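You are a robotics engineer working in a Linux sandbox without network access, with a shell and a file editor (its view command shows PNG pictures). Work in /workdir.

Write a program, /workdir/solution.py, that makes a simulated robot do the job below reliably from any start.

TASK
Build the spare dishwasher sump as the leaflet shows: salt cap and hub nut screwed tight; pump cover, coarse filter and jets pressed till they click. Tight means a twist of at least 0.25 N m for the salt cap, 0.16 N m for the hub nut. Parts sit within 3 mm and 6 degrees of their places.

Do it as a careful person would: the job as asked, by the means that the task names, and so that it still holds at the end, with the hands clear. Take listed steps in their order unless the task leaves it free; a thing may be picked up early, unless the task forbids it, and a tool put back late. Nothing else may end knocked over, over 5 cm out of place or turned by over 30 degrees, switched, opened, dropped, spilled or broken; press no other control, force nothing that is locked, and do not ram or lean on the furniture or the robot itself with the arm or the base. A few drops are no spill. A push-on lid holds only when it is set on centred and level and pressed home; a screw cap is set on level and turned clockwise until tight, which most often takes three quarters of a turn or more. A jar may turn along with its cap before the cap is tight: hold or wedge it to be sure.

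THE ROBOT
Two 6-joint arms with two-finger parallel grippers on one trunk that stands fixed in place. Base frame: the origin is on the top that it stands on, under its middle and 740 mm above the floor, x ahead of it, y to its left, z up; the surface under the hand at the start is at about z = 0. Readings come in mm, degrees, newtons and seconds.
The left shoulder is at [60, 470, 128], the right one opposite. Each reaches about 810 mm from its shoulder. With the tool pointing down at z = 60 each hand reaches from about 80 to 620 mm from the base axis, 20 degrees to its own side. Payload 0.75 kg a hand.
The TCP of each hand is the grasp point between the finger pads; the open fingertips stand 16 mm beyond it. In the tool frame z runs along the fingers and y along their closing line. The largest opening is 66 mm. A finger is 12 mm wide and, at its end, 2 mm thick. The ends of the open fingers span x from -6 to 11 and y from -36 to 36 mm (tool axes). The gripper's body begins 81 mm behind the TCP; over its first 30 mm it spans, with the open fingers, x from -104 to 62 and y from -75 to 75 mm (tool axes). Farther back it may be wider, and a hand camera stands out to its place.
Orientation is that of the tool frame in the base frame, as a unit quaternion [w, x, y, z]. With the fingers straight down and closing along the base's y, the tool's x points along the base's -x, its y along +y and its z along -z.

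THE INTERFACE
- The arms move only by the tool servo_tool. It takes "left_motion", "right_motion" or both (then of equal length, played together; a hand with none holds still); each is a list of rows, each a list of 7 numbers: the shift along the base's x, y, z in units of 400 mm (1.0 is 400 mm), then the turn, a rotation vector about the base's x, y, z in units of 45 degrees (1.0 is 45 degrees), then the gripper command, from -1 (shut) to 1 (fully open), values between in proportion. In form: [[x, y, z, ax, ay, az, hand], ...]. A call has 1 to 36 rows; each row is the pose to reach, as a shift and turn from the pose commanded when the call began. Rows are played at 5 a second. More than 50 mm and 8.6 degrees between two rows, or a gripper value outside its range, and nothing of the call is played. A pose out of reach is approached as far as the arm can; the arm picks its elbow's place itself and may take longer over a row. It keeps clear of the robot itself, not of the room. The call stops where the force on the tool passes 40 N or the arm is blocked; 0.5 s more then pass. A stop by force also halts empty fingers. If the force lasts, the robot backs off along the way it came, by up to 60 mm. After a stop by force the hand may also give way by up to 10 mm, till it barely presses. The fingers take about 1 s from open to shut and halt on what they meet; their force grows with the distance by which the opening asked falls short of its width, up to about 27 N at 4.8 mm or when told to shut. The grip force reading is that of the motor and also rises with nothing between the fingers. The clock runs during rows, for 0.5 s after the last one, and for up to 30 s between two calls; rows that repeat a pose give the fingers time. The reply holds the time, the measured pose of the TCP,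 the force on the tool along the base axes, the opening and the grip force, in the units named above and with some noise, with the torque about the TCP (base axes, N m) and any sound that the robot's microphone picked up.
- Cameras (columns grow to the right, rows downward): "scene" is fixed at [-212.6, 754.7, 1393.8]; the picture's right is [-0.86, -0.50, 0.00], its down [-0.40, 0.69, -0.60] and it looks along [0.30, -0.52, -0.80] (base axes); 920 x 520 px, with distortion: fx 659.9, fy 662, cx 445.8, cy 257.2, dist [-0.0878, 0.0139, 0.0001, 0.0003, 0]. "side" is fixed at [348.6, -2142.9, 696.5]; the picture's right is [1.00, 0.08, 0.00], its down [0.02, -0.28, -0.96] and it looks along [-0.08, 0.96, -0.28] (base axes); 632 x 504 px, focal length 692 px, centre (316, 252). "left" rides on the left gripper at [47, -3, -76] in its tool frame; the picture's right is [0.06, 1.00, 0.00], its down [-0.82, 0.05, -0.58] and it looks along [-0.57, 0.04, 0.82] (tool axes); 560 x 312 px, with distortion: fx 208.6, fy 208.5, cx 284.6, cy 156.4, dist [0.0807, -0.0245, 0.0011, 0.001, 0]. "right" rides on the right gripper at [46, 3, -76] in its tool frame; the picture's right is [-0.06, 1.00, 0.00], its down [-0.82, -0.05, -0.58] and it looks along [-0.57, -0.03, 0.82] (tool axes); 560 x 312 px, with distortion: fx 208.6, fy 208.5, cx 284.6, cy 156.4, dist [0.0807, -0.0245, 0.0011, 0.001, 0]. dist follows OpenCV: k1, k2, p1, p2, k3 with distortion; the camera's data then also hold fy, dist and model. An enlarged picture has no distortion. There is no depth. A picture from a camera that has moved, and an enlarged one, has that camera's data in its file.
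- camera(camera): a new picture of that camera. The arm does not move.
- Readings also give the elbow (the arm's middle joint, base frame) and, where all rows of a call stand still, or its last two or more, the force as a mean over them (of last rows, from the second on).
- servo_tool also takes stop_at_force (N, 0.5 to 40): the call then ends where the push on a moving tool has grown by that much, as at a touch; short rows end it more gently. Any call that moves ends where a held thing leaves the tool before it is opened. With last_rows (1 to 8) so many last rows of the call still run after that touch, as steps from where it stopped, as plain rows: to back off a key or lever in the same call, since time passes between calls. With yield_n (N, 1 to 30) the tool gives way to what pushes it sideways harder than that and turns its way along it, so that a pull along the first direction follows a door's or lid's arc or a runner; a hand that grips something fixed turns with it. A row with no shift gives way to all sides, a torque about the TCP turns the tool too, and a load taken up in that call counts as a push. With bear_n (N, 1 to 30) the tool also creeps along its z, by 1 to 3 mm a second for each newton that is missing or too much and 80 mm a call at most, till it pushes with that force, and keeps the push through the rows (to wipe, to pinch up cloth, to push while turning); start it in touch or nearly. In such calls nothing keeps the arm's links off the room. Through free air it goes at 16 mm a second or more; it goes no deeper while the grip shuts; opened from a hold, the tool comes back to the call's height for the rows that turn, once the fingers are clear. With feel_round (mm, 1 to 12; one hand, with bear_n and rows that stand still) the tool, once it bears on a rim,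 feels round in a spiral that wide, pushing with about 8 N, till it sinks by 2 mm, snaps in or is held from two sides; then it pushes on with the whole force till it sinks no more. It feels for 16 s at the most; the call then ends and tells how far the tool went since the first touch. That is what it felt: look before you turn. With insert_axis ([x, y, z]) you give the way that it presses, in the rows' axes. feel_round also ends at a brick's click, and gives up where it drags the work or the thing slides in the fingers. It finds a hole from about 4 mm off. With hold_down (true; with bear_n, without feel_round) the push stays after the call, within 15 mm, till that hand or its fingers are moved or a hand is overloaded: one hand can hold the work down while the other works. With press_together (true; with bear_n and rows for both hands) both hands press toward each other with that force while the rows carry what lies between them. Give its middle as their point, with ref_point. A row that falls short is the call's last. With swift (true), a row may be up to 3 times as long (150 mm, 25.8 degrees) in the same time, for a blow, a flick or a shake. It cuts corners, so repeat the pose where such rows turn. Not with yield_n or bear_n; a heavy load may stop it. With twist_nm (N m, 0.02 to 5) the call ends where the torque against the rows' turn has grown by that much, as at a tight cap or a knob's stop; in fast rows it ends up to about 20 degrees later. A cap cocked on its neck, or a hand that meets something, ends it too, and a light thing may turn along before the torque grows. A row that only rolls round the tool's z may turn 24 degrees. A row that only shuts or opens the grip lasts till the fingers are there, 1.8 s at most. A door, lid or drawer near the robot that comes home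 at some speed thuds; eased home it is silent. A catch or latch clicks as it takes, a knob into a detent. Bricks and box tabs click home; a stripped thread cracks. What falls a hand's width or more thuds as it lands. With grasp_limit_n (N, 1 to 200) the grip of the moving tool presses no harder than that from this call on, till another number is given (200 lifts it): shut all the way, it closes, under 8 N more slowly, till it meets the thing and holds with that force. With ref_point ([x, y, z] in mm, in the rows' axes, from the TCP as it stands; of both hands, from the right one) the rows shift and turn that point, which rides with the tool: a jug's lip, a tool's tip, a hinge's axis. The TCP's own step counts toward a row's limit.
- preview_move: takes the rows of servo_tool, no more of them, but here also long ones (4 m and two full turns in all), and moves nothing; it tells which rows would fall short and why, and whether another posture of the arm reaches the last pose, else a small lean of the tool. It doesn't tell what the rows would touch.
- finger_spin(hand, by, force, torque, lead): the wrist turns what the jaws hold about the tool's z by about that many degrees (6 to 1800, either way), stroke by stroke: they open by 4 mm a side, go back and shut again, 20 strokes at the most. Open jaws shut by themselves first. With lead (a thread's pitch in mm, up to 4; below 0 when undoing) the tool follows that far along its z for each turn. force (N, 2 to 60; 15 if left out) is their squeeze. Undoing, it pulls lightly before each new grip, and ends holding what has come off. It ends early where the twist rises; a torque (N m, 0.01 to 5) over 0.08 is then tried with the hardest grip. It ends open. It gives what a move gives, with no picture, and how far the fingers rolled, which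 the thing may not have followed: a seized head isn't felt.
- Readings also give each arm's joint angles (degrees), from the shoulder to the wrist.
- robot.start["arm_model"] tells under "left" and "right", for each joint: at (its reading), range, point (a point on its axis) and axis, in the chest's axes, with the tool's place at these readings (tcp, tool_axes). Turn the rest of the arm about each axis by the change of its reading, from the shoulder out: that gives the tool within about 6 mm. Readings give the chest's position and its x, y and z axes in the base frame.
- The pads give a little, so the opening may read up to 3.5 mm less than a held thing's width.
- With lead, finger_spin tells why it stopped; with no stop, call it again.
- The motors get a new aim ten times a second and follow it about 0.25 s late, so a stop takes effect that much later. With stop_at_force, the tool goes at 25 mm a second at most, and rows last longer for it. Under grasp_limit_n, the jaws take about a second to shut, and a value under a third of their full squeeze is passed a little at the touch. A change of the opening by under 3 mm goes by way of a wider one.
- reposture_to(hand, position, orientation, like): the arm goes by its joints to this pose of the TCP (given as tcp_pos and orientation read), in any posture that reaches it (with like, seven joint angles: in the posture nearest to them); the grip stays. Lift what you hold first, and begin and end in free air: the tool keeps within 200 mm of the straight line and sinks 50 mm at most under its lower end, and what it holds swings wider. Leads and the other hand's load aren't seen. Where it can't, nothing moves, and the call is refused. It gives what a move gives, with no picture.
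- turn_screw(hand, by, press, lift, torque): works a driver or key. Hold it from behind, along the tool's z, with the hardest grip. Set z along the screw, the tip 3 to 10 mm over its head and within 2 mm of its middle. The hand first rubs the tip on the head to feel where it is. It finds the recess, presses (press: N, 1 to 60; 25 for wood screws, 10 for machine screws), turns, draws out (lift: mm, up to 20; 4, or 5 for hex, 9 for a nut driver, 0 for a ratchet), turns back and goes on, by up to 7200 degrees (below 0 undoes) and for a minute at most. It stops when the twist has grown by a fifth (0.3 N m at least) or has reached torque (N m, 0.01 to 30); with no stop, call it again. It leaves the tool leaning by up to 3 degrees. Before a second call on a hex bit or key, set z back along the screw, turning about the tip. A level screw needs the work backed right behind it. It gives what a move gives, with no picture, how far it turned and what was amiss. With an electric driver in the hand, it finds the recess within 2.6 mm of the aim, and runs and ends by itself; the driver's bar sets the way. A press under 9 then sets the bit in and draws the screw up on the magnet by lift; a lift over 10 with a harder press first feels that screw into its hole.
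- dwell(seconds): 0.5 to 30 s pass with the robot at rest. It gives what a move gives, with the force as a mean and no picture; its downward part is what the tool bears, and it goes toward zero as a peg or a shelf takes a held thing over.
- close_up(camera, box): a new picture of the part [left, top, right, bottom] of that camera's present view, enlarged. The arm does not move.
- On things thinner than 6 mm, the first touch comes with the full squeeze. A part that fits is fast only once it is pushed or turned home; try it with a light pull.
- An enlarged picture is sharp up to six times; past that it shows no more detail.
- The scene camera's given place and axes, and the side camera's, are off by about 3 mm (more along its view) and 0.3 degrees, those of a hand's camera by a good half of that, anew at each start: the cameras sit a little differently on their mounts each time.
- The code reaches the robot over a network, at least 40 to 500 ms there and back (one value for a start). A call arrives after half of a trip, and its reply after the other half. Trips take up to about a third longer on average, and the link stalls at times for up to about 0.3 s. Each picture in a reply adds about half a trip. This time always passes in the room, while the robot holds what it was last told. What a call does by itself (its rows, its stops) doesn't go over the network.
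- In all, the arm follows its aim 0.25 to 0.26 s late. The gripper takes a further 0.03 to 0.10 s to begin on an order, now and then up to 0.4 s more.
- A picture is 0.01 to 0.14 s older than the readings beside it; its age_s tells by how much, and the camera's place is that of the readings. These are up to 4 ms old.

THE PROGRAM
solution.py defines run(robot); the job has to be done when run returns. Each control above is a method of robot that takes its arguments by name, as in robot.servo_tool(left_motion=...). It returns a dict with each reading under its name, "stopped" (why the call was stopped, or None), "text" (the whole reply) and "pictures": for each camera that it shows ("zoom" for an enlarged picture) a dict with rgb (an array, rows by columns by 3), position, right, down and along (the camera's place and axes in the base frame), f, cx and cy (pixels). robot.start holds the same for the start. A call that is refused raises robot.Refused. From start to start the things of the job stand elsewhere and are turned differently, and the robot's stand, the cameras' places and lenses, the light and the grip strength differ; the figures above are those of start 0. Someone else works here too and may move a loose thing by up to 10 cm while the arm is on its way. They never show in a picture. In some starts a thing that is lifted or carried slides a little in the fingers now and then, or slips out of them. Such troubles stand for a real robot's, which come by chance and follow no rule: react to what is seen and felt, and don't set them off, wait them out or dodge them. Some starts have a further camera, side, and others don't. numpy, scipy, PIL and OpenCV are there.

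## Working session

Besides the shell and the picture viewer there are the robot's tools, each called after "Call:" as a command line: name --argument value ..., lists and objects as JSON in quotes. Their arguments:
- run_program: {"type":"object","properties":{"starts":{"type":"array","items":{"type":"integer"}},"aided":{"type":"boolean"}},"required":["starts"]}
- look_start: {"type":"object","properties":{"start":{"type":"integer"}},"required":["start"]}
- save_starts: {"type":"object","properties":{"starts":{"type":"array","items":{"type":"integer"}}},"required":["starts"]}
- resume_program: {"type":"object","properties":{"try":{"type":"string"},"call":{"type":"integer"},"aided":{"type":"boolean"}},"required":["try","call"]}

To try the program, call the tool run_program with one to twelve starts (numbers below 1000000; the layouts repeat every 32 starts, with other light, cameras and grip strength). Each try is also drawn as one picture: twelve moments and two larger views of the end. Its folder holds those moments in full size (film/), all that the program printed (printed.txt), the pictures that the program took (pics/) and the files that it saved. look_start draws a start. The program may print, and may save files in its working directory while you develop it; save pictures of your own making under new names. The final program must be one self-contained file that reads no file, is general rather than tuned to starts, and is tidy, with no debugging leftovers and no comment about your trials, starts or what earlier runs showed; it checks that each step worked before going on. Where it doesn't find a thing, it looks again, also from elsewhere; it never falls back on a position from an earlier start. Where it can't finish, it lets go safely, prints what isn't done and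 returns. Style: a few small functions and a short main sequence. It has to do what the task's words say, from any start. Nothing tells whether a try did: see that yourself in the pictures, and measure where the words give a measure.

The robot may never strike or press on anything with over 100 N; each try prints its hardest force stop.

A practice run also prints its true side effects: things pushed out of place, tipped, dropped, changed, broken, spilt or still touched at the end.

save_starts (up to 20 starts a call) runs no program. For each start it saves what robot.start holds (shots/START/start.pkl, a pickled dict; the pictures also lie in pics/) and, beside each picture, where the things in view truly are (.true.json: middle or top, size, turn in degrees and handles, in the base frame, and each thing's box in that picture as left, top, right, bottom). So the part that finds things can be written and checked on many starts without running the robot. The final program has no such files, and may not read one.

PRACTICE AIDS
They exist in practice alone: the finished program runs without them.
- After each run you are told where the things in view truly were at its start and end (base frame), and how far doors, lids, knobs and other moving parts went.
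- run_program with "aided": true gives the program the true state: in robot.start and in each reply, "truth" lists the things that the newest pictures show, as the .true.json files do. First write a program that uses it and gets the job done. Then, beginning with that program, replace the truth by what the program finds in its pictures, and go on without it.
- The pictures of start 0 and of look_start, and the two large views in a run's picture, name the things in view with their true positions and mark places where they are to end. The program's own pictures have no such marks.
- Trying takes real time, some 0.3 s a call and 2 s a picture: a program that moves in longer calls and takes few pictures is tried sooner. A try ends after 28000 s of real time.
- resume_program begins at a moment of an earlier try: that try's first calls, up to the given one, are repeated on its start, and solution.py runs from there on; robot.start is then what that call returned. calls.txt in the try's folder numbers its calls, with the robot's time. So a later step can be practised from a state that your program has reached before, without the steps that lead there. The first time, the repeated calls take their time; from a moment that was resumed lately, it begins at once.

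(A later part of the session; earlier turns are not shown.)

```bash
cd /workdir && cat src/c_arm.py src/d_look.py src/e_move.py
```

```text
# ---------------------------------------------------------------- the arms

class Linkage:
    """The kinematics of one arm."""

    def __init__(self, start, side):
        model, chest, rest = start["arm_model"][side], pose(*start["chest position"]), np.eye(4)
        self.used = [i for i, axis in enumerate(model["axis"]) if any(axis)]
        self.zero, self.limits, axes, points = (np.array(model[key])[self.used] for key in ("at", "range", "axis", "point"))
        self.axes, self.points = axes / norm(axes, axis=1)[:, None], carry(chest, points)
        rest[:3] = np.c_[Rotation.from_matrix(np.transpose(model["tool_axes"])).as_matrix(), model["tcp"]]
        self.rest = chest @ rest

    def frames(self, joints):
        frames = [np.eye(4)]
        for turn, point in zip(self.axes * (joints - self.zero)[:, None], self.points):
            step = pose(0, 0, 0, *turn)
            step[:3, 3] = point - step[:3, :3] @ point
            frames.append(frames[-1] @ step)
        return frames[1:]

    def tool(self, joints):
        return self.frames(joints)[-1] @ self.rest

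    def jacobian(self, joints):
        frames = np.array(self.frames(joints))
        axes = np.einsum("nij,nj->ni", frames[:, :3, :3], self.axes)
        levers = (frames[-1] @ self.rest)[:3, 3] - carry(frames, self.points[:, None])[:, 0]
        return np.c_[np.radians(np.cross(axes, levers)), axes].T

    def solve(self, target, joints):
        """The joint angles near the given ones that put the tool at the target, or None."""
        for _ in range(30):
            miss = between(self.tool(joints), target)
            if norm(miss) < 0.002:
                return joints
            step = np.linalg.solve(self.jacobian(joints), miss)
            joints = joints + step / max(1, abs(step[:5]).max() / 20)
        return None


class Arm(Camera):
    """One arm with its gripper and its camera. Poses are true ones: the readings, corrected by what was seen."""

    # The errors of the readings: of the arm's stand, of its joints, and of the camera's mount.
    DOUBT = np.array([12, 12, 3, 0.2, 0.2, 0.8, 1.2, 0.4, 0.4, 3.5, 3.5, 3.5, 2, 2, 2.5, 0.2, 0.2, 0.2])
    DRIFT = np.array([0.1, 0.1, 0.1, 0, 0, 0, 0.02, 0.02, 0.02, 0.06, 0.06, 0.06, 0, 0, 0, 0, 0, 0])

    def __init__(self, robot, side):
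        super().__init__(robot, side)
        self.linkage = Linkage(robot.start, side)
        self.shoulder = self.linkage.points[1]
        self.joints = np.array(robot.start[side + "_joint angles"])[self.linkage.used]
        self.error, self.doubt, self.opening = np.zeros(18), np.diag(self.DOUBT), 66
        self.heard, self.drags, self.lag, self.failures = "", [4], np.zeros(3), []
        self.note(robot.start)
        self.mount = inv(self.linkage.tool(self.joints)) @ self.whole.pose

    def note(self, reply):
        reading = pose(*reply[self.name + "_tcp_pos"])
        reading[:3, :3] = Rotation.from_quat(np.roll(reply[self.name + "_orientation"], -1)).as_matrix()
        joints = self.linkage.solve(reading, np.array(reply[self.name + "_joint angles"])[self.linkage.used])
        self.joints = self.joints if joints is None else joints
        self.gap, self.force = reply[self.name + "_finger_gap"], reply[self.name + "_force"]
        self.twist = -reading[:3, 2] @ reply[self.name + "_torque"]
        self.reply, self.heard = reply, self.heard + str(reply.get("heard") or "")

    def tool(self, joints, error=None):
        error = self.error if error is None else error
        return pose(*error[:6]) @ self.linkage.tool(joints + error[6:12])

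    @property
    def pose(self):
        return self.tool(self.joints)

    @property
    def shape(self):
        return fingers(round(self.gap))

    @property
    def push(self):
        """How hard the tool bears down, beyond what friction reads as while it sinks freely."""
        return self.force[2] - np.percentile(self.drags[-8:], 65)

    def eye(self, error=None):
        error = self.error if error is None else error
        return self.tool(self.joints, error) @ pose(*error[12:]) @ self.mount

    def shoot(self, points=None):
        view = super().shoot(points)
        self.joints = self.linkage.solve(view.pose @ inv(self.mount), self.joints)
        view.pose = self.eye()
        return view

    def learn(self, view, outline_at, place, more=0):
        """Corrects the readings by a shape in the newest view, whose pose has so many more unknowns; returns those.

        place(errors, unknowns) is the shape's pose in the camera's frame, and outline_at(...) its visible edges.
        """
        doubt = np.linalg.cholesky(self.doubt @ self.doubt.T + np.diag(self.DRIFT ** 2))
        z, rest, quality = fit(view, lambda z: outline_at(self.error + doubt @ z[:18], z[18:]),
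                               lambda z: place(self.error + doubt @ z[:18], z[18:]), 18 + more)
        if quality < 0.4:
            return None
        self.error, self.doubt = self.error + doubt @ z[:18], doubt @ rest[:18, :18]
        view.pose = self.eye()
        return z[18:]

    def joints_for(self, target, near=None, margin=-180):
        """The joint readings for a true tool pose, that margin inside their ranges, or None where it is out of reach."""
        offsets, (low, high) = self.error[6:12], self.linkage.limits.T
        joints = self.linkage.solve(inv(pose(*self.error[:6])) @ target, (self.joints if near is None else near) + offsets)
        if joints is None:
            return None
        joints = (joints - offsets + 180) % 360 - 180
        return joints if ((joints > low + margin) & (joints < high - margin)).all() else None

    def play(self, path, **options):
        """Plays rows of joint readings, as shifts and turns from where the tool stands.

        The robot turns the pose it was last told, which the tool trails by a small turn, the lag. So the turns' axes
        are tilted by the lag. It is followed from call to call, and drawn toward the usual sag of the wrist.
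        """
        start, lag = self.linkage.tool(self.joints), pose(0, 0, 0, *self.lag)
        moves = [between(start, self.linkage.tool(q)) for q in path]
        rows = [[*move[:3] / 400, *carry(lag, move[None, 3:])[0] / 45, self.opening / 33 - 1] for move in moves]
        self.note(self.robot.servo_tool(**{self.name + "_motion": np.array(rows).tolist()}, **options))
        sag = -0.7 * self.linkage.jacobian(self.joints)[3:, 4]
        followed = between(self.linkage.tool(self.joints), lag @ self.linkage.tool(path[-1]))[3:]
        self.lag = sag if self.reply["stopped"] or "out of reach" in self.reply["text"] else 0.98 * followed + 0.02 * sag

    def way(self, start, end, step):
        """The poses along a straight line; the tool turns the way its joints allow."""
        ends = [self.joints_for(p) for p in (start, end)]
        if ends[1] is None:
            raise Trouble(f"the {self.name} hand cannot reach {end[:3, 3].round()}")
        ends[0] = self.joints if ends[0] is None else ends[0]
        swept = [self.tool(q) for q in np.linspace(*ends, 9)]
        turn = 8 * max(norm(between(a, b)[3:]) for a, b in zip(swept, swept[1:]))
        count = int(max(norm(between(start, end)[:3]) / step, turn / 6.5)) + 1
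        points = np.linspace(start[:, 3], end[:, 3], count + 1)
        return [np.c_[self.tool(q)[:, :3], point] for q, point in zip(np.linspace(*ends, count + 1), points)][1:]

    def go(self, target, step=35):
        """Moves the tool in a straight line."""
        start, path = self.pose, [self.joints]
        way = self.way(start, target, step)
        for waypoint in way[:26]:
            joints = self.joints_for(waypoint, path[-1])
            path.append(path[-1] if joints is None else joints)
        self.play(path[1:] + path[-1:])
        if self.reply["stopped"] or norm(between(self.pose, self.tool(path[-1]))[:3]) > 35:
            raise Trouble(f"the {self.name} hand was stopped on its way to {target[:3, 3].round()}")
        if (start - self.pose)[2, 3] > 2:
            self.drags.append(self.force[2])
        if len(way) > 26:
            self.go(target, step)

    def grip(self, opening, **options):
        self.opening = float(np.clip(opening, 0, 66))
        self.play([self.joints] * 2, **options)


# ---------------------------------------------------------------- finding and measuring things

class Bench:
    """The robot and all that it knows of the things in front of it."""

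    def __init__(self, robot):
        self.robot, self.scene = robot, Camera(robot, "scene")
        self.arms = [Arm(robot, "right"), Arm(robot, "left")]
        self.things = kit() + keep_out()
        self.base, self.spray = self.things[:2]

    def named(self, name):
        return [thing for thing in self.things if thing.name == name]

    def others(self, *without):
        return [other for other in self.things + self.arms if other not in without and other.pose is not None]

    def visible(self, thing, place, view, eye):
        """The edges of the thing, at that place, that nothing hides in a view from the eye."""
        rows = thing.shape.outline((inv(place) @ eye)[:3, 3])
        rows = rows[view.shows(view.project(carry(inv(eye) @ place, rows[:, :3])))]
        for other in self.others(thing, *self.named("zone")):
            frame = inv(other.pose) @ (view.pose @ inv(eye) if other in self.arms else np.eye(4))
            margin = -0.7 if other is thing.carrier else 1.5
            rows = rows[~other.shape.hides(carry(frame @ place, rows[:, :3]), (frame @ eye)[:3, 3], margin)]
        return rows

    def measure(self, thing, view, guess, spread, frame=None):
        """The thing's pose near the guess, and how well it fits.

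        The spread is that of shifts and turns in the given frame, or in the thing's own.
        """
        frame = guess if frame is None else frame
        spread, rest = np.diag(spread)[:, np.array(spread) > 0], inv(frame) @ guess
        seen = inv(view.pose) @ frame
        z, _, quality = fit(view, lambda z: self.visible(thing, frame @ pose(*spread @ z) @ rest, view, view.pose),
                            lambda z: seen @ pose(*spread @ z) @ rest, spread.shape[1])
        return frame @ pose(*spread @ z) @ rest, quality

    def calibrate(self, arm, view, slide=0.0):
        """Corrects the arm's readings by the base in its newest view, and the base's pose if it may have slid that far."""
        def base_at(z):
            return self.base.pose @ pose(*z[:2] * slide, rz=z[2] * slide / 3)

        z = arm.learn(view, lambda error, z: self.visible(self.base, base_at(z), view, arm.eye(error)),
                      lambda error, z: inv(arm.eye(error)) @ base_at(z), 3)
        if z is not None:
            self.base.put(base_at(z))
        return z is not None

    def search(self, thing, view):
        """The places where the view shows things like this one, standing on the table or on the base, with their fit."""
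        spots = np.mgrid[30:660:3, -520:400:3, 0:1].reshape(3, -1).T.astype(float)
        if self.base.pose is not None and thing is not self.base:
            spots[self.base.shape.gap(carry(inv(self.base.pose), spots + [0, 0, 30])) < 0, 2] = 40
        places = np.tile(np.eye(4), (len(spots), 1, 1))
        places[:, :3, 3] = spots
        camera = inv(view.pose)
        middles = view.project(carry(camera, spots))
        places, middles = places[view.shows(middles)], middles[view.shows(middles)]
        if not len(places):
            return []
        table = np.median(view.read(view.rgb, middles), 0)
        places = places[coloured(thing, view, camera @ places, table) > 0.5]
        if not len(places):
            return []
        eye = view.pose[:3, 3] - places[:, :3, 3].mean(0)
        outline, score = thing.shape.outline(eye if thing.round else np.array([0, 0, 1e4])), view.scorer(1.3 * view.focal[0] / norm(eye) + 0.3)
        core = outline if thing.round else outline[norm(outline[:, :2], axis=1) < 23]
        places = best_places(score, core, camera, places, 300)
        if not thing.round:
            turns = np.array([pose(rz=yaw) for yaw in range(0, 360, 3)])
            places = best_places(score, outline[::len(outline) // 150 + 1], camera, (places[:, None] @ turns).reshape(-1, 4, 4), 300)
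        solids = [other for other in self.others(thing, *self.arms) if other.fitted and not (other.carrier and thing is self.base)]
        for other in solids:
            places = places[other.shape.gap(carry(inv(other.pose), places[:, :3, 3] + [0, 0, 5])) > 0]
        found = []
        for _ in range(3 + len(self.named(thing.name))):
            if len(places):
                place, quality = self.measure(thing, view, places[0], (2.5, 2.5, 0, 0, 0, 0 if thing.round else 2))
                free = all(clearance(thing.shape, place, other) > -4 for other in solids)
                if free and quality > 0.35 and coloured(thing, view, camera @ place, table) > 0.5:
                    found.append((quality - place[2, 3] / 400, place))
                places = places[norm(places[:, :3, 3] - place[:3, 3], axis=1) > 6 + thing.shape.high[0]]
        return sorted(found, key=lambda sighting: -sighting[0])

    def overviews(self):
        """Enlarged pictures of the table from the scene camera."""
        return [self.scene.shoot(np.array(prism(rectangle(60, 580, y - 150, y + 150), 0, 40))) for y in (-80, -320, 140)]

    def survey(self, views):
        """Notes where the missing parts seem to lie: the clearest sightings first, and one part at each place."""
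        kinds = {thing.name: thing for thing in self.things if thing.pose is None}.values()
        sightings = [(quality - 0.15 * sum(norm((place - miss)[:3, 3]) < 8 for miss in thing.misses), place, thing.name)
                     for thing in kinds for view in views for quality, place in self.search(thing, view)]
        for quality, place, name in sorted(sightings, key=lambda sighting: -sighting[0]):
            for thing in [thing for thing in self.named(name) if thing.pose is None][:1]:
                rivals = [other for other in self.others(*self.arms) if not other.fitted and overlap(thing, place, other)]
                if quality > max([0.42] + [9 if other.name == name else other.sureness + 0.05 for other in rivals]):
                    for other in rivals:
                        other.put(None)
                    thing.put(place)
                    thing.sureness = quality


def clearance(shape, place, other):
    """About how far a shape at that place lies from another thing."""
    relative = inv(other.pose) @ place
    rough = other.shape.gap(carry(relative, (shape.low + shape.high)[None] / 2))[0] - norm(shape.high - shape.low) / 2
    if rough > 28:
        return rough
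    return min(other.shape.gap(carry(relative, shape.cloud)).min(), shape.gap(carry(inv(relative), other.shape.cloud)).min())


def overlap(thing, place, other):
    return (norm((place - other.pose)[:2, 3]) < max(thing.shape.high[0], other.shape.high[0])
            or clearance(thing.shape, place, other) < -2)


def coloured(thing, view, poses, table):
    """The share of the thing's face, at these poses in the camera's frame, that has its colour."""
    hsv = cv2.cvtColor(view.rgb / np.float32(table + 1), cv2.COLOR_RGB2HSV)
    hsv[..., 0] = (hsv[..., 0] + 60) % 360 - 60
    low, high = np.transpose(thing.colour)
    return view.read(((hsv >= low) & (hsv <= high)).all(2), view.project(carry(poses, thing.face))).mean(-1)


def best_places(score, outline, camera, places, count):
    scores = [score(outline, camera @ chunk) for chunk in np.array_split(places, len(places) // 1000 + 1)]
    return places[np.argsort(-np.concatenate(scores))[:count]]


# ---------------------------------------------------------------- getting about

def surroundings(bench, arm, tool, gap, without=()):
    """How far the hand at that pose, its fingers and what they hold lie from each thing near by."""
    load = [thing for thing in bench.things if thing.carrier is arm]
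    movers = [(HAND, tool), (fingers(round(gap)), tool)] + [(thing.shape, tool @ thing.local) for thing in load]
    return np.array([99] + [clearance(shape, place, other) for shape, place in movers
                            for other in bench.others(*bench.arms, *load, *without)])


def awkwardness(bench, arm, tool, rise, gap, without=()):
    """A cost for coming down to a pose from that far above: crowding, a stretched arm and failures there cost more."""
    joints = [arm.joints_for(raised(tool, height), margin=8) for height in (0, rise)]
    if any(q is None or q[2] < 18 for q in joints):
        return np.inf
    room = np.min([surroundings(bench, arm, raised(tool, height), gap, without) for height in (0, rise / 3, rise)], 0)
    strain = max(0, 45 - joints[1][2]) ** 2 / 20 + max(0, joints[0][2] - 140) ** 2 / 20 + abs(joints[0][5]) / 100
    failed = [between(tool, failure) for failure in arm.failures]
    return (np.maximum(0, 14 - room) ** 3).sum() / 100 + strain + sum(12 + 30 * (norm(f[3:]) < 20) for f in failed if norm(f[:3]) < 30)


def handy(arm, tool):
    """Whether the arm reaches the pose without being stretched out."""
    joints = arm.joints_for(tool, margin=-3)
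    return joints is not None and joints[2] > 30


def above(arm, place, height, detour=0):
    """The place at another height, drawn toward the table's middle by the detour and toward the shoulder as needed."""
    place = pose(detour * (300 - place[0, 3]), 0, height - place[2, 3]) @ place
    inward = (arm.shoulder - place[:3, 3]) * [1, 1, 0]
    choices = (pose(*share * inward) @ place for share in np.arange(0, 0.3, 0.02))
    return next((choice for choice in choices if handy(arm, choice)), place)


def lift(arm, rise, step=35):
    arm.go(above(arm, arm.pose, arm.pose[2, 3] + rise), step)


def travel(bench, arm, target):
    """Takes the hand up, across and down to the target, as low as keeps it clear of everything."""
    def room(tool):
        return surroundings(bench, arm, tool, arm.gap).min()

    least = min(5, room(arm.pose) - 3, room(target) - 3)
    heights = np.arange(max(min(arm.pose[2, 3], 290), target[2, 3]), 340, 15) if arm.joints_for(target, margin=2) is not None else []
    for wanted, detour, height in itertools.product((26, 13, least), (0, 0.7), heights):
        stops = [arm.pose, above(arm, arm.pose, height), above(arm, arm.pose, height, detour),
                 above(arm, target, height, detour), above(arm, target, height), target]
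        legs = zip(stops, stops[1:], (least, least, wanted, least, least))
        if all(handy(arm, p) for p in stops[1:-1]) and all(room(p) > gap for a, b, gap in legs for p in arm.way(a, b, 15)):
            for before, stop in zip(stops, stops[1:]):
                if norm(between(before, stop)) > 3:
                    arm.go(stop)
            return
    raise Trouble(f"the {arm.name} hand has no free way to {target[:3, 3].round()}")


def park(bench, *arms):
    for arm in arms:
        rest = downward(arm.shoulder * [1, 0.9, 0] + [230, 0, 270], 0)
        if norm(between(arm.pose, rest)) > 25:
            travel(bench, arm, rest)


def lower(arm, target, lead, slack=0.6, force=4.5):
    """Lets the tool down to the target in small steps, until it is there, bears that force or hears a snap.

    It is lined up to within the slack until it is lead mm above the target, and then left to follow what guides it.
    """
    arm.heard = ""
    for call in range(70):
        height = (arm.pose - target)[2, 3]
        if height < 0.8 or "snap" in arm.heard or call and "robot's body" in arm.reply["text"]:
            break
        lined_up = norm(between(arm.pose, target) * [1, 1, 0, 0.5, 0.5, 0.3]) < slack or call > 16
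        if height > lead:
            arm.go(raised(target, max(0, height - np.clip((height - lead - 1) / 3, 2.5 if lined_up else 0, 12))))
        else:
            arm.go(raised(arm.pose, -min(height, 7 if 31 < height < lead - 8 else 3)))
        if arm.push > force and height - (arm.pose - target)[2, 3] < 1.5:
            break


def tune(bench, arm):
    """Finds the errors of the arm's readings: from its fingers, and from the base as seen in several postures."""
    middle = bench.base.pose[:3, 3]
    inward = (arm.shoulder - middle) * [1, 1, 0]
    reach = norm(inward)
    facing = np.degrees(np.arctan2(-inward[1], -inward[0]))
    seen = 0
    for out, height, yaw, lean in (440, 230, 0, 0), (470, 200, 70, 0), (470, 200, -70, 0), (380, 170, 0, -15):
        spot = middle + inward * max(1 - out / reach, out < 400 and 0.3) + [0, 0, height]
        travel(bench, arm, downward(spot, facing + yaw, lean))
        view = arm.shoot()
        arm.learn(view, lambda *_: finger_edges(arm.gap), lambda error, _: inv(pose(*error[12:]) @ arm.mount))
        seen += bench.calibrate(arm, view)
    if seen < 3:
        raise Trouble(f"the {arm.name} hand's camera does not see the base")


def find_base(bench):
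    """Finds the base from the scene camera. Once parts are on it, it is taken to lie the same way round as before."""
    base, before = bench.base, bench.base.pose
    for _ in range(3):
        park(bench, *bench.arms)
        views = bench.overviews()
        for _, place in sorted((found for view in views for found in bench.search(base, view)), key=lambda found: -found[0]):
            if before is None or norm(between(before, place)[3:]) < 90:
                base.put(place)
                return views
    raise Trouble("the base was not found")


def find(bench, part):
    """Looks for a part from the scene camera, then all over the table from the hands."""
    near = np.array([300, -100, 0]) if part.last is None else part.last
    park(bench, *bench.arms)
    if part.last is not None:
        bench.survey([bench.scene.shoot(near + np.array(prism(rectangle(-120, 120, -120, 120), 0, 20)))])
    spots = np.array(list(itertools.product((150, 300, 450), range(-380, 300, 150), [0])))
    for spot in sorted(spots, key=lambda spot: norm(spot - near)):
        if part.pose is not None:
            return
        arm, idle = bench.arms[::1 if spot[1] < 0 else -1]
        out = (spot - arm.shoulder) * [1, 1, 0]
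        tool = downward(arm.shoulder * [1, 1, 0] + out * np.clip(norm(out), 230, 390) / norm(out) + [0, 0, 250],
                        np.degrees(np.arctan2(out[1], out[0])), np.degrees(np.arctan2(np.clip(norm(out), 230, 390) - norm(out), 330)))
        park(bench, idle)
        travel(bench, arm, tool)
        bench.survey([arm.shoot(spot + np.array(prism(rectangle(-100, 100, -100, 100), 0, 20)))])
    if part.pose is None:
        raise Trouble(f"the {part.name} was not found")
```

```bash
cd /workdir && cat src/a_vision.py src/b_models.py; cat mk.py tests/full.py dev/rec.py
```

```text
"""Builds the spare dishwasher sump as its leaflet shows. Lengths are in mm, angles in degrees."""
import functools
import itertools

import cv2
import numpy as np
from numpy.linalg import inv, norm
from scipy.spatial import ConvexHull
from scipy.spatial.transform import Rotation


class Trouble(Exception):
    """A step that could not be done."""


# ---------------------------------------------------------------- poses and shapes

def pose(x=0, y=0, z=0, rx=0, ry=0, rz=0):
    """The 4 x 4 pose of a shift and a rotation vector."""
    matrix = np.eye(4)
    matrix[:3, :3] = cv2.Rodrigues(np.radians([rx, ry, rz]))[0]
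    matrix[:3, 3] = x, y, z
    return matrix


def between(a, b):
    """The shift and the rotation vector that take pose a to pose b."""
    return np.r_[b[:3, 3] - a[:3, 3], Rotation.from_matrix(b[:3, :3] @ a[:3, :3].T).as_rotvec(degrees=True)]


def carry(poses, points):
    """The points as moved by one pose, or by each of several."""
    return points @ np.swapaxes(poses[..., :3, :3], -1, -2) + poses[..., None, :3, 3]


def raised(place, height):
    return pose(0, 0, height) @ place


def downward(point, yaw, lean=0):
    """A tool pose with the fingers down; a lean tips them toward the side of the hand's camera."""
    return pose(*point, 0, 0, yaw) @ pose(ry=180 + lean)


def line(start, end, sign=0, count=12):
    """Edge samples as rows of point, direction and sign (1: darker to the left, -1: lighter, 0: either)."""
    start, end = np.array(start, float), np.array(end, float)
    points = np.linspace(start, end, 2 * count + 1)[1::2]
    return np.c_[points, np.tile((end - start) / norm(end - start), (count, 1)), np.full(count, sign)]


def circle(x, y, z, radius, sign=0):
    count = int(16 + 1.5 * radius)
    way = np.exp(2j * np.pi * np.arange(count) / count)
    return np.c_[x + radius * way.real, y + radius * way.imag, np.full(count, z),
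                 -way.imag, way.real, np.zeros(count), np.full(count, sign)]


def border(corners, z, sign=0, count=12):
    return np.vstack([line((*a, z), (*b, z), sign, count) for a, b in zip(corners, corners[1:] + corners[:1])])


def rectangle(x0, x1, y0, y1):
    return [(x1, y0), (x1, y1), (x0, y1), (x0, y0)]


def prism(corners, z0, z1):
    return [(x, y, z) for x, y in corners for z in (z0, z1)]


class Shape:
    """Upright rings (bore, radius, bottom, top, x, y) and convex blocks, less holes (x, y, radius)."""

    def __init__(self, *rings, blocks=(), holes=(), edges=None):
        self.rings = [(*ring, 0, 0)[:6] for ring in rings]
        self.blocks = [np.unique(ConvexHull(block).equations.round(5), axis=0) for block in blocks]
        self.holes, self.edges = holes, edges
        corners = [p for block in blocks for p in block]
        corners += [(x + s * r, y + s * r, z) for _, r, *zs, x, y in self.rings for s in (-1, 1) for z in zs]
        self.low, self.high = np.min(corners, 0), np.max(corners, 0)
        self.cloud = np.vstack([np.linspace(a, b, 9) for block in blocks for a, b in itertools.combinations(block, 2)]
                               + [circle(x, y, z, r)[::2, :3] for _, r, *zs, x, y in self.rings for z in zs])

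    def gap(self, points):
        """About how far the points lie outside the shape (negative: inside)."""
        gaps = [(points @ planes[:, :3].T + planes[:, 3]).max(-1) for planes in self.blocks]
        for bore, radius, bottom, top, x, y in self.rings:
            out, z = np.hypot(points[..., 0] - x, points[..., 1] - y), points[..., 2]
            gaps.append(np.max([(bore or -radius) - out, out - radius, bottom - z, z - top], 0))
        return np.max([np.min(gaps, 0), *(r - np.hypot(points[..., 0] - x, points[..., 1] - y) for x, y, r in self.holes)], 0)

    def hides(self, points, eye, margin):
        """Which of the points lie behind the shape, seen from the eye."""
        way = (eye - points) / norm(eye - points, axis=1)[:, None]
        ends = (np.array([self.low - 2, self.high + 2])[:, None] - points) / (way + 1e-9)
        enter = np.maximum(ends.min(0).max(1), 0)
        leave = np.minimum(ends.max(0).min(1), norm(eye - points, axis=1) - 35)
        hit = leave > enter
        along = enter[hit, None] + (leave - enter)[hit, None] * np.linspace(0.05, 1, 50) ** 2
        hit[hit] = (self.gap(points[hit, None] + along[..., None] * way[hit, None]) < margin).any(1)
        return hit

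    def outline(self, eye):
        """The edge samples that can be seen from the eye."""
        rows = [self.edges(eye)] if self.edges else []
        for bore, radius, bottom, top, x, y in self.rings:
            rows += [circle(x, y, z, r) for r in (bore, radius) if r for z in (bottom, top - (0.6 if r == bore else 0.3))]
            sight = complex(eye[0] - x, eye[1] - y)
            for side in (1, -1) if abs(sight) > radius and top - bottom > 4 else ():
                rim = complex(x, y) + radius * np.exp(1j * (np.angle(sight) + side * np.arccos(radius / abs(sight))))
                rows.append(line((rim.real, rim.imag, bottom), (rim.real, rim.imag, top), 0, int(top - bottom) // 3))
        rows = np.vstack(rows)
        return rows[~self.hides(rows[:, :3] + [0, 0, 0.7], eye, -0.05)]


# ---------------------------------------------------------------- pictures

class View:
    """One picture with its camera. Pixels are complex numbers: column + 1j * row."""

    def __init__(self, picture):
        self.pose = np.eye(4)
        self.pose[:3] = np.c_[picture["right"], picture["down"], picture["along"], picture["position"]]
        self.focal = picture["f"], picture.get("fy", picture["f"])
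        self.centre = complex(picture["cx"] - 0.5, picture["cy"] - 0.5)
        self.lens = picture.get("dist", np.zeros(5))
        self.rgb = cv2.GaussianBlur(picture["rgb"].astype(np.float32), (0, 0), 0.7)

    def project(self, points):
        """The pixels of points that are given in the camera's frame."""
        k1, k2, p1, p2 = self.lens[:4]
        x, y = np.moveaxis(points[..., :2] / np.maximum(points[..., 2:], 1e-3), -1, 0)
        r = np.minimum(x * x + y * y, 3)
        gain = 1 + k1 * r + k2 * r * r + 2 * p1 * y + 2 * p2 * x
        return self.focal[0] * (x * gain + p2 * r) + 1j * self.focal[1] * (y * gain + p1 * r) + self.centre

    def shows(self, pixels):
        height, width = self.rgb.shape[:2]
        return (abs(pixels.real - width / 2) < width / 2 - 4) & (abs(pixels.imag - height / 2) < height / 2 - 4)

    def read(self, image, pixels):
        rows, columns = (np.clip(np.rint(p), 0, n - 1).astype(int) for p, n in zip((pixels.imag, pixels.real), image.shape))
        return image[rows, columns]

    def trace(self, outline, poses):
        """The pixels of edge samples, and the unit normals there."""
        pixels = self.project(carry(poses, outline[:, :3]))
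        step = self.project(carry(poses, outline[:, :3] + 0.1 * outline[:, 3:6])) - pixels
        return pixels, 1j * step / (abs(step) + 1e-12)

    def scorer(self, blur):
        """A function that rates, from -1 to 1, how well the picture's edges run along an outline at given poses."""
        dy, dx = np.gradient(cv2.GaussianBlur(self.rgb, (0, 0), blur), axis=(0, 1))
        slope, stripe, faint = (dx + 1j * dy).mean(2), ((dx + 1j * dy) ** 2).mean(2), 3 / blur
        slope, stripe = slope / (abs(slope) + faint), stripe / (abs(stripe) + faint ** 2)

        def score(outline, poses):
            pixels, normals = self.trace(outline, poses)
            sign = outline[:, 6]
            match = np.where(sign, sign * self.read(slope, pixels) / (normals + 1e-9),
                             self.read(stripe, pixels) * normals.conj() ** 2)
            return (match.real * self.shows(pixels)).mean(-1)
        return score

    def edges_near(self, pixels, normals, signs, reach):
        """How far along each normal the clearest edge lies, and whether there is one."""
        steps = np.arange(-np.ceil(reach) - 1, np.ceil(reach) + 1.1, 0.5)
        probes = (pixels[:, None] + normals[:, None] * steps).astype(np.complex64)
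        colours = cv2.remap(self.rgb, probes.real.copy(), probes.imag.copy(), cv2.INTER_LINEAR, None, cv2.BORDER_REPLICATE)
        change, steps = colours[:, 2:] - colours[:, :-2], steps[1:-1]
        strength = np.where(signs[:, None], signs[:, None] * change.mean(2), norm(change, axis=2) / 3 ** 0.5)
        best = np.clip((strength * np.exp(-(steps / reach) ** 2)).argmax(1), 1, len(steps) - 2)
        before, peak, after = (strength[np.arange(len(best)), best + k] for k in (-1, 0, 1))
        offset = steps[best] + 0.25 * np.clip((before - after) / (before - 2 * peak + after - 1e-9), -2, 2)
        return offset, np.clip(peak / 4 - 0.4, 0, 1) * (peak >= np.maximum(before, after) - 0.3) * self.shows(pixels)


def fit(view, outline_at, place, size):
    """Fits a shape to a picture.

    place(z) is the shape's pose in the camera's frame, where the unknowns z are normal with unit spread;
    outline_at(z) gives its visible edges. Returns z, the root of its covariance, and how well it fits (up to 1).
    """
    random = np.random.default_rng(0)
    z, outline = np.zeros(size), outline_at(np.zeros(size))
    scale = view.focal[0] / norm(place(z)[:3, 3])
    blur, slack = np.clip(0.7 * scale, 1.5, 5), max(1.5, 0.4 * scale)
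    if len(outline) < 12:
        return z, np.eye(size), 0
    score = view.scorer(blur)
    tries = np.vstack([z, random.normal(size=(500, size)) * random.uniform(0.2, 1.4, (500, 1))])
    for width in 0.4, 0.25, 0.15, 0.1, 0.06, 0:
        scores = score(outline, np.array([place(t) for t in tries])) - 0.002 * (tries ** 2).sum(1)
        best = tries[np.argsort(-scores)[:12]]
        tries = np.vstack([best, best.repeat(15, 0) + width * random.normal(size=(180, size))])
    z = best[0]
    for reach in np.array([3.5, 2.5, 1.5, 1, 1]) * slack:
        outline = outline_at(z)
        if len(outline) < 12:
            return z, np.eye(size), 0
        pixels, normals = view.trace(outline, place(z))
        offset, found = view.edges_near(pixels, normals, outline[:, 6], reach)
        moved = view.project(carry(np.array([place(t) for t in z + 1e-3 * np.eye(size)]), outline[:, :3]))
        slopes = ((moved - pixels) * normals.conj()).real / 1e-3
        step = np.zeros(size)
        for _ in range(5):
            weight = found / (1 + ((offset - step @ slopes) / (0.4 * reach)) ** 2) / (0.5 * slack) ** 2
            spread = inv(np.eye(size) + (slopes * weight) @ slopes.T)
            step = spread @ ((slopes * weight) @ offset - z)
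        z = z + step
    return z, np.linalg.cholesky(spread), view.scorer(0.6 * slack)(outline, place(z))


class Camera:
    """A camera of the robot. Its views carry the best known pose."""

    def __init__(self, robot, name):
        self.robot, self.name, self.whole = robot, name, View(robot.start["pictures"][name])

    def eye(self):
        return self.whole.pose

    def shoot(self, points=None):
        """A new picture: the whole one, or the part that holds the given points, enlarged."""
        if points is None:
            return View(self.robot.camera(camera=self.name)["pictures"][self.name])
        pixels = self.whole.project(carry(inv(self.eye()), points))
        size = np.array(self.whole.rgb.shape[1::-1])
        corners = np.clip(np.c_[pixels.real, pixels.imag], 0, size)
        half = size * np.clip((np.ptp(corners, axis=0) / size).max(), 1 / 6, 0.95) / 2
        middle = np.clip((corners.min(0) + corners.max(0)) / 2, half, size - half)
        box = np.r_[middle - half, middle + half].tolist()
        return View(self.robot.close_up(camera=self.name, box=box)["pictures"]["zoom"])


# ---------------------------------------------------------------- the parts

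PUMP, FILTER, NECK = (-46, -75), (-20, 85), (44, -95)      # on the base, from its spindle
PEGS = -120, -85, -50, 50, 85, 120                          # along the spray arm
BLADE = [(11, -135), (17, 0), (11, 135), (-11, 135), (-17, 0), (-11, -135)]

# Colours, relative to the table's: the ranges of hue, saturation and value.
ANY = -99, 999
WHITE, GREY, DARK = (ANY, (0, 0.28), (0.95, 9)), (ANY, (0, 0.35), ANY), (ANY, (0, 0.35), (0, 0.82))
RED, ORANGE, YELLOW = ((-20, 10), (0.25, 1), ANY), ((8, 33), (0.35, 1), ANY), ((32, 60), (0.28, 1), ANY)
GREEN, BLUE = ((115, 175), (0.28, 1), ANY), ((198, 240), (0.35, 1), ANY)


def deck_edges(eye):
    """The base's dark rim, its two wells and its label."""
    outer = border(rectangle(-85, 85, -145, 145), 42, 1, 24)
    foot, top = (border(rectangle(-79, 79, -139, 139), z, -1, 24) for z in (40, 42))
    far = [np.cross(rows[:, 3:6], eye - rows[:, :3])[:, 2] > 0 for rows in (outer, foot)]
    return np.vstack([outer[far[0]], foot[far[1]], top[~far[1]], circle(*PUMP, 40, 21.5, 1),
                      circle(*FILTER, 40, 26.8, 1), border(rectangle(44, 70, 45, 105), 40, -1, 6)])


class Thing:
    """A part. It lies on the table or rides on a carrier: the base, the spray arm or a hand.

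    Its colour shows on the circle face (radius, height). It is gripped where it is hold[0] wide, with the
    fingertips at the height hold[1].
    """

    def __init__(self, name, shape, colour=None, face=(1, 0), hold=None, twist=0, place=None):
        self.name, self.shape, self.colour, self.hold, self.twist = name, shape, colour, hold, twist
        self.face = circle(0, 0, face[1], face[0])[::3, :3]
        self.round = not shape.blocks
        self.carrier, self.local, self.fitted = None, place, hold is None
        self.sureness, self.misses, self.last = 0, [], None

    @property
    def pose(self):
        return self.carrier.pose @ self.local if self.carrier else self.local

    def put(self, place, carrier=None):
        self.carrier, self.local = carrier, inv(carrier.pose) @ place if carrier else place


def kit():
    """The base and its parts, the large ones first."""
    base = Shape((0, 15, 40, 81.8), (0, 7, 40, 118.8), (0, 5, 40, 131.8), (18, 22.3, 40, 61.8, *NECK), edges=deck_edges,
                 blocks=[prism(rectangle(-85, 85, -145, 145), 0, 40)], holes=[(*PUMP, 21.5), (*FILTER, 26.8)])
    spray = Shape((8, 22, 0, 17), *[(0, 4, 14, 24, 0, y) for y in PEGS], blocks=[prism(BLADE, 0, 14)],
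                  edges=lambda eye: np.vstack([border(BLADE, z) for z in (0, 14)]))
    jet = Shape((1.4, 8, 0, 16))
    return [
        Thing("base", base, DARK, (11, 70)),
        Thing("spray arm", spray, GREY, (15, 17), (44, 4)),
        Thing("flat sieve", Shape((27, 52, 0, 1.5), (27, 30, 0, 16)), GREY, (42, 1.5), (60, 5)),
        Thing("salt cap", Shape((0, 28, 0, 18.7), (0, 26.4, 0, 20.3)), GREEN, (16, 20), (56, 6), 0.25),
        Thing("salt seal", Shape((22.8, 28, 0, 8)), RED, (25.5, 7), (56, 2)),
        Thing("pump cover", Shape((0, 20.5, 0, 8), (0, 25, 8, 11.2), (0, 11, 11, 25.6), (0, 9.2, 11, 27.3)), YELLOW, (18, 11), (22, 14)),
        Thing("fine filter", Shape((22.3, 26, 3, 50), (0, 26, 0, 3.6)), WHITE, (24, 49), (52, 36)),
        Thing("coarse filter", Shape((0, 21.5, 0, 46), (16, 26, 46, 49), (16, 20, 49, 64)), DARK, (18, 60), (40, 55)),
        Thing("pump impeller", Shape((3.5, 18, 0, 2), (3.5, 7.5, 0, 28)), WHITE, (5.5, 28), (15, 19)),
        Thing("hub nut", Shape((0, 16, 0, 18.2), (0, 13.9, 0, 20.3)), DARK, (9, 20), (32, 6), 0.16),
        Thing("thrust ring", Shape((7.6, 16, 0, 9)), YELLOW, (12, 9), (32, 2)),
        Thing("hub washer", Shape((7.5, 14, 0, 8)), WHITE, (11, 8), (28, 2)),
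        *[Thing("blue jet", jet, BLUE, (4.5, 15), (16, 5)) for _ in range(4)],
        *[Thing("orange jet", jet, ORANGE, (4.5, 15), (16, 5)) for _ in range(2)]]


def keep_out():
    """The zones that the hands stay out of: the robot's own stands, the leaflet and the neighbouring kit."""
    leaflet = [(x, y, z) for x, z in ((497, 0), (643, 260), (700, 0)) for y in (-305, 115)]
    zones = [Shape((0, 108, 0, 20, 60, y), (0, 80, 0, 300, 60, y)) for y in (-470, 470)]
    zones += [Shape((0, 55, 0, 700)), Shape(blocks=[leaflet]), Shape(blocks=[prism(rectangle(200, 285, 268, 340), 0, 105)]),
              Shape(blocks=[prism(rectangle(260, 460, 310, 700), 0, 150)])]
    return [Thing("zone", shape, place=np.eye(4)) for shape in zones]


HAND = Shape(blocks=[prism(rectangle(-20, 20, -80, 80), -105, -76), prism(rectangle(20, 64, -22, 22), -95, -68),
                     prism(rectangle(-116, 40, -26, 26), -145, -95)])


@functools.cache
def fingers(gap):
    """The fingers, that far apart, in the tool frame."""
    blade = (16, -2.2, 8, 2), (-24, -9, 20, 16), (-76, -31, 32, 28)
    slide = (-49, -20, 28, 42), (-76, -31, 32, 46)
    return Shape(blocks=[[(x, side * (gap / 2 + y), z) for z, *xs, thick in sections for x in xs for y in (0, thick)]
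                         for side in (-1, 1) for sections in (blade, slide)])


def finger_edges(gap):
    """The fingers' outline as the hand's camera sees it."""
    corners = (13.5, 6.1, -6.1), (8, 0.3, 15.9), (8, 0, 15.9), (-2.2, 0, 15.9), (-9, 0, -24.1)
    return np.vstack([line(*[(x, side * (gap / 2 + y), z) for x, y, z in corners[first:first + 2]], side, count)
                      for side in (-1, 1) for first, count in ((0, 10), (2, 8), (3, 16))])
"""mk.py [test.py [run_dir call]] -> solution.py"""
import sys,glob,pickle,base64,zlib
core=''.join(open(f).read() for f in sorted(glob.glob('/workdir/src/[a-z]_*.py')))
if len(sys.argv)>1:
    res=None
    if len(sys.argv)>2:
        D=pickle.load(open(glob.glob(f'/workdir/runs/{sys.argv[2]}*/log.pkl')[0],'rb')); n=int(sys.argv[3])
        st=next((l['before'] for l in D['log'] if l['n']==n+1),D['end'])
        res=base64.b64encode(zlib.compress(pickle.dumps((D['start'],st,n)))).decode()
    core+=open('/workdir/dev/rec.py').read()+f'\nRESUME={res!r}\n'+open(sys.argv[1]).read()
compile(core,'solution.py','exec'); open('/workdir/solution.py','w').write(core)
def test(b): build(b)


# ======== development harness (not part of the final program) ========
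import pickle, base64, traceback, time, os, zlib
np.set_printoptions(suppress=True, linewidth=200, precision=2)
LOG=[]; DEV={'n':0,'bench':None,'k':0,'fits':[]}
def state_of(b):
    idx=lambda c: None if c is None else (b.things+b.arms).index(c)
    return dict(arms=[{k:getattr(a,k) for k in('error','doubt','opening','joints','gap','force','heard','twist')}|{'drags':a.drags[-8:]} for a in b.arms],
                things=[(t.local,idx(t.carrier),t.fitted) for t in b.things])
def restore(b,st):
    for a,d in zip(b.arms,st['arms']): a.__dict__.update(d)
    for t,(l,c,f) in zip(b.things,st['things']): t.local,t.carrier,t.fitted=l,None if c is None else (b.things+b.arms)[c],f
class Rec:
    def __init__(s,robot): s.r=robot; s.start=robot.start; s.Refused=robot.Refused
    def __getattr__(s,name):
        def call(**kw):
            st=state_of(DEV['bench']) if DEV['bench'] else None
            rep=getattr(s.r,name)(**kw); DEV['n']+=1
            LOG.append(dict(t=time.time(),n=DEV['n'],name=name,kw=kw,before=st,stack=[f.name for f in traceback.extract_stack()[-8:-1]],r={k:v for k,v in rep.items() if k!='pictures'}))
            if rep.get('stopped'): say('STOPPED',rep['stopped'])
            return rep
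        return call
TXT=[]
def say(*a): TXT.append('[%d] '%DEV['n']+' '.join(str(x) for x in a))
_fit=fit
def fit(view,outline_at,place,size):
    z,r,q=_fit(view,outline_at,place,size); who=traceback.extract_stack()[-3].name
    if who!='search':
        o=outline_at(z); DEV['k']+=1
        DEV['fits'].append(dict(n=DEV['n'],who=who,q=q,z=z,T=place(z),T0=place(0*z),count=len(o),cam=view.pose))
        if DEV.get('draw',True):
            im=cv2.resize(np.clip(view.rgb[...,::-1],0,255).astype(np.uint8),None,fx=1.5,fy=1.5,interpolation=cv2.INTER_CUBIC)
            if len(o):
                for p in (view.trace(o,place(z))[0]+.5+.5j)*1.5:
                    if abs(p)<1e4: cv2.circle(im,(int(p.real*16),int(p.imag*16)),14,(255,0,255),-1,cv2.LINE_AA,4)
            cv2.putText(im,'%d %s q%.2f n%d'%(DEV['n'],who,q,len(o)),(5,20),0,.7,(0,255,255),2)
            cv2.imwrite('fit_%04d_%03d.jpg'%(DEV['n'],DEV['k']),im)
    return z,r,q
def run(robot):
    rec=Rec(robot); t0=time.process_time()
    if RESUME:
        start,st,DEV['n']=pickle.loads(zlib.decompress(base64.b64decode(RESUME)))
        for p in start['pictures'].values(): p['rgb']=np.zeros(p['rgb'],np.uint8)
        rec.start=start
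    b=DEV['bench']=Bench(rec)
    if RESUME: restore(b,st)
    try: test(b)
    except Exception: e=traceback.format_exc(); say(e); print(e[-200:])
    st0={k:v for k,v in rec.start.items() if k!='pictures'}; st0['pictures']={k:{**p,'rgb':p['rgb'].shape} for k,p in rec.start['pictures'].items()}
    pickle.dump(dict(start=st0,log=LOG,fits=DEV['fits'],end=state_of(b),n=DEV['n']),open('log.pkl','wb')); open('say.txt','w').write('\n'.join(TXT)+'\n')
    print('calls',DEV['n'],'cpu %.0f'%(time.process_time()-t0))
```

```bash
cd /workdir && python3 mk.py tests/full.py && cp -r src tmp/src_ctx6a && df -h /workdir | tail -1 && ls runs | tail -15
```

```text
/dev/vda        252G  2.3G   79G   3% /
017_start35
017_start50
017_start56
018_start64
018_start65
018_start66
018_start67
018_start68
018_start69
018_start70
018_start71
018_start72
018_start73
018_start74
018_start75
```

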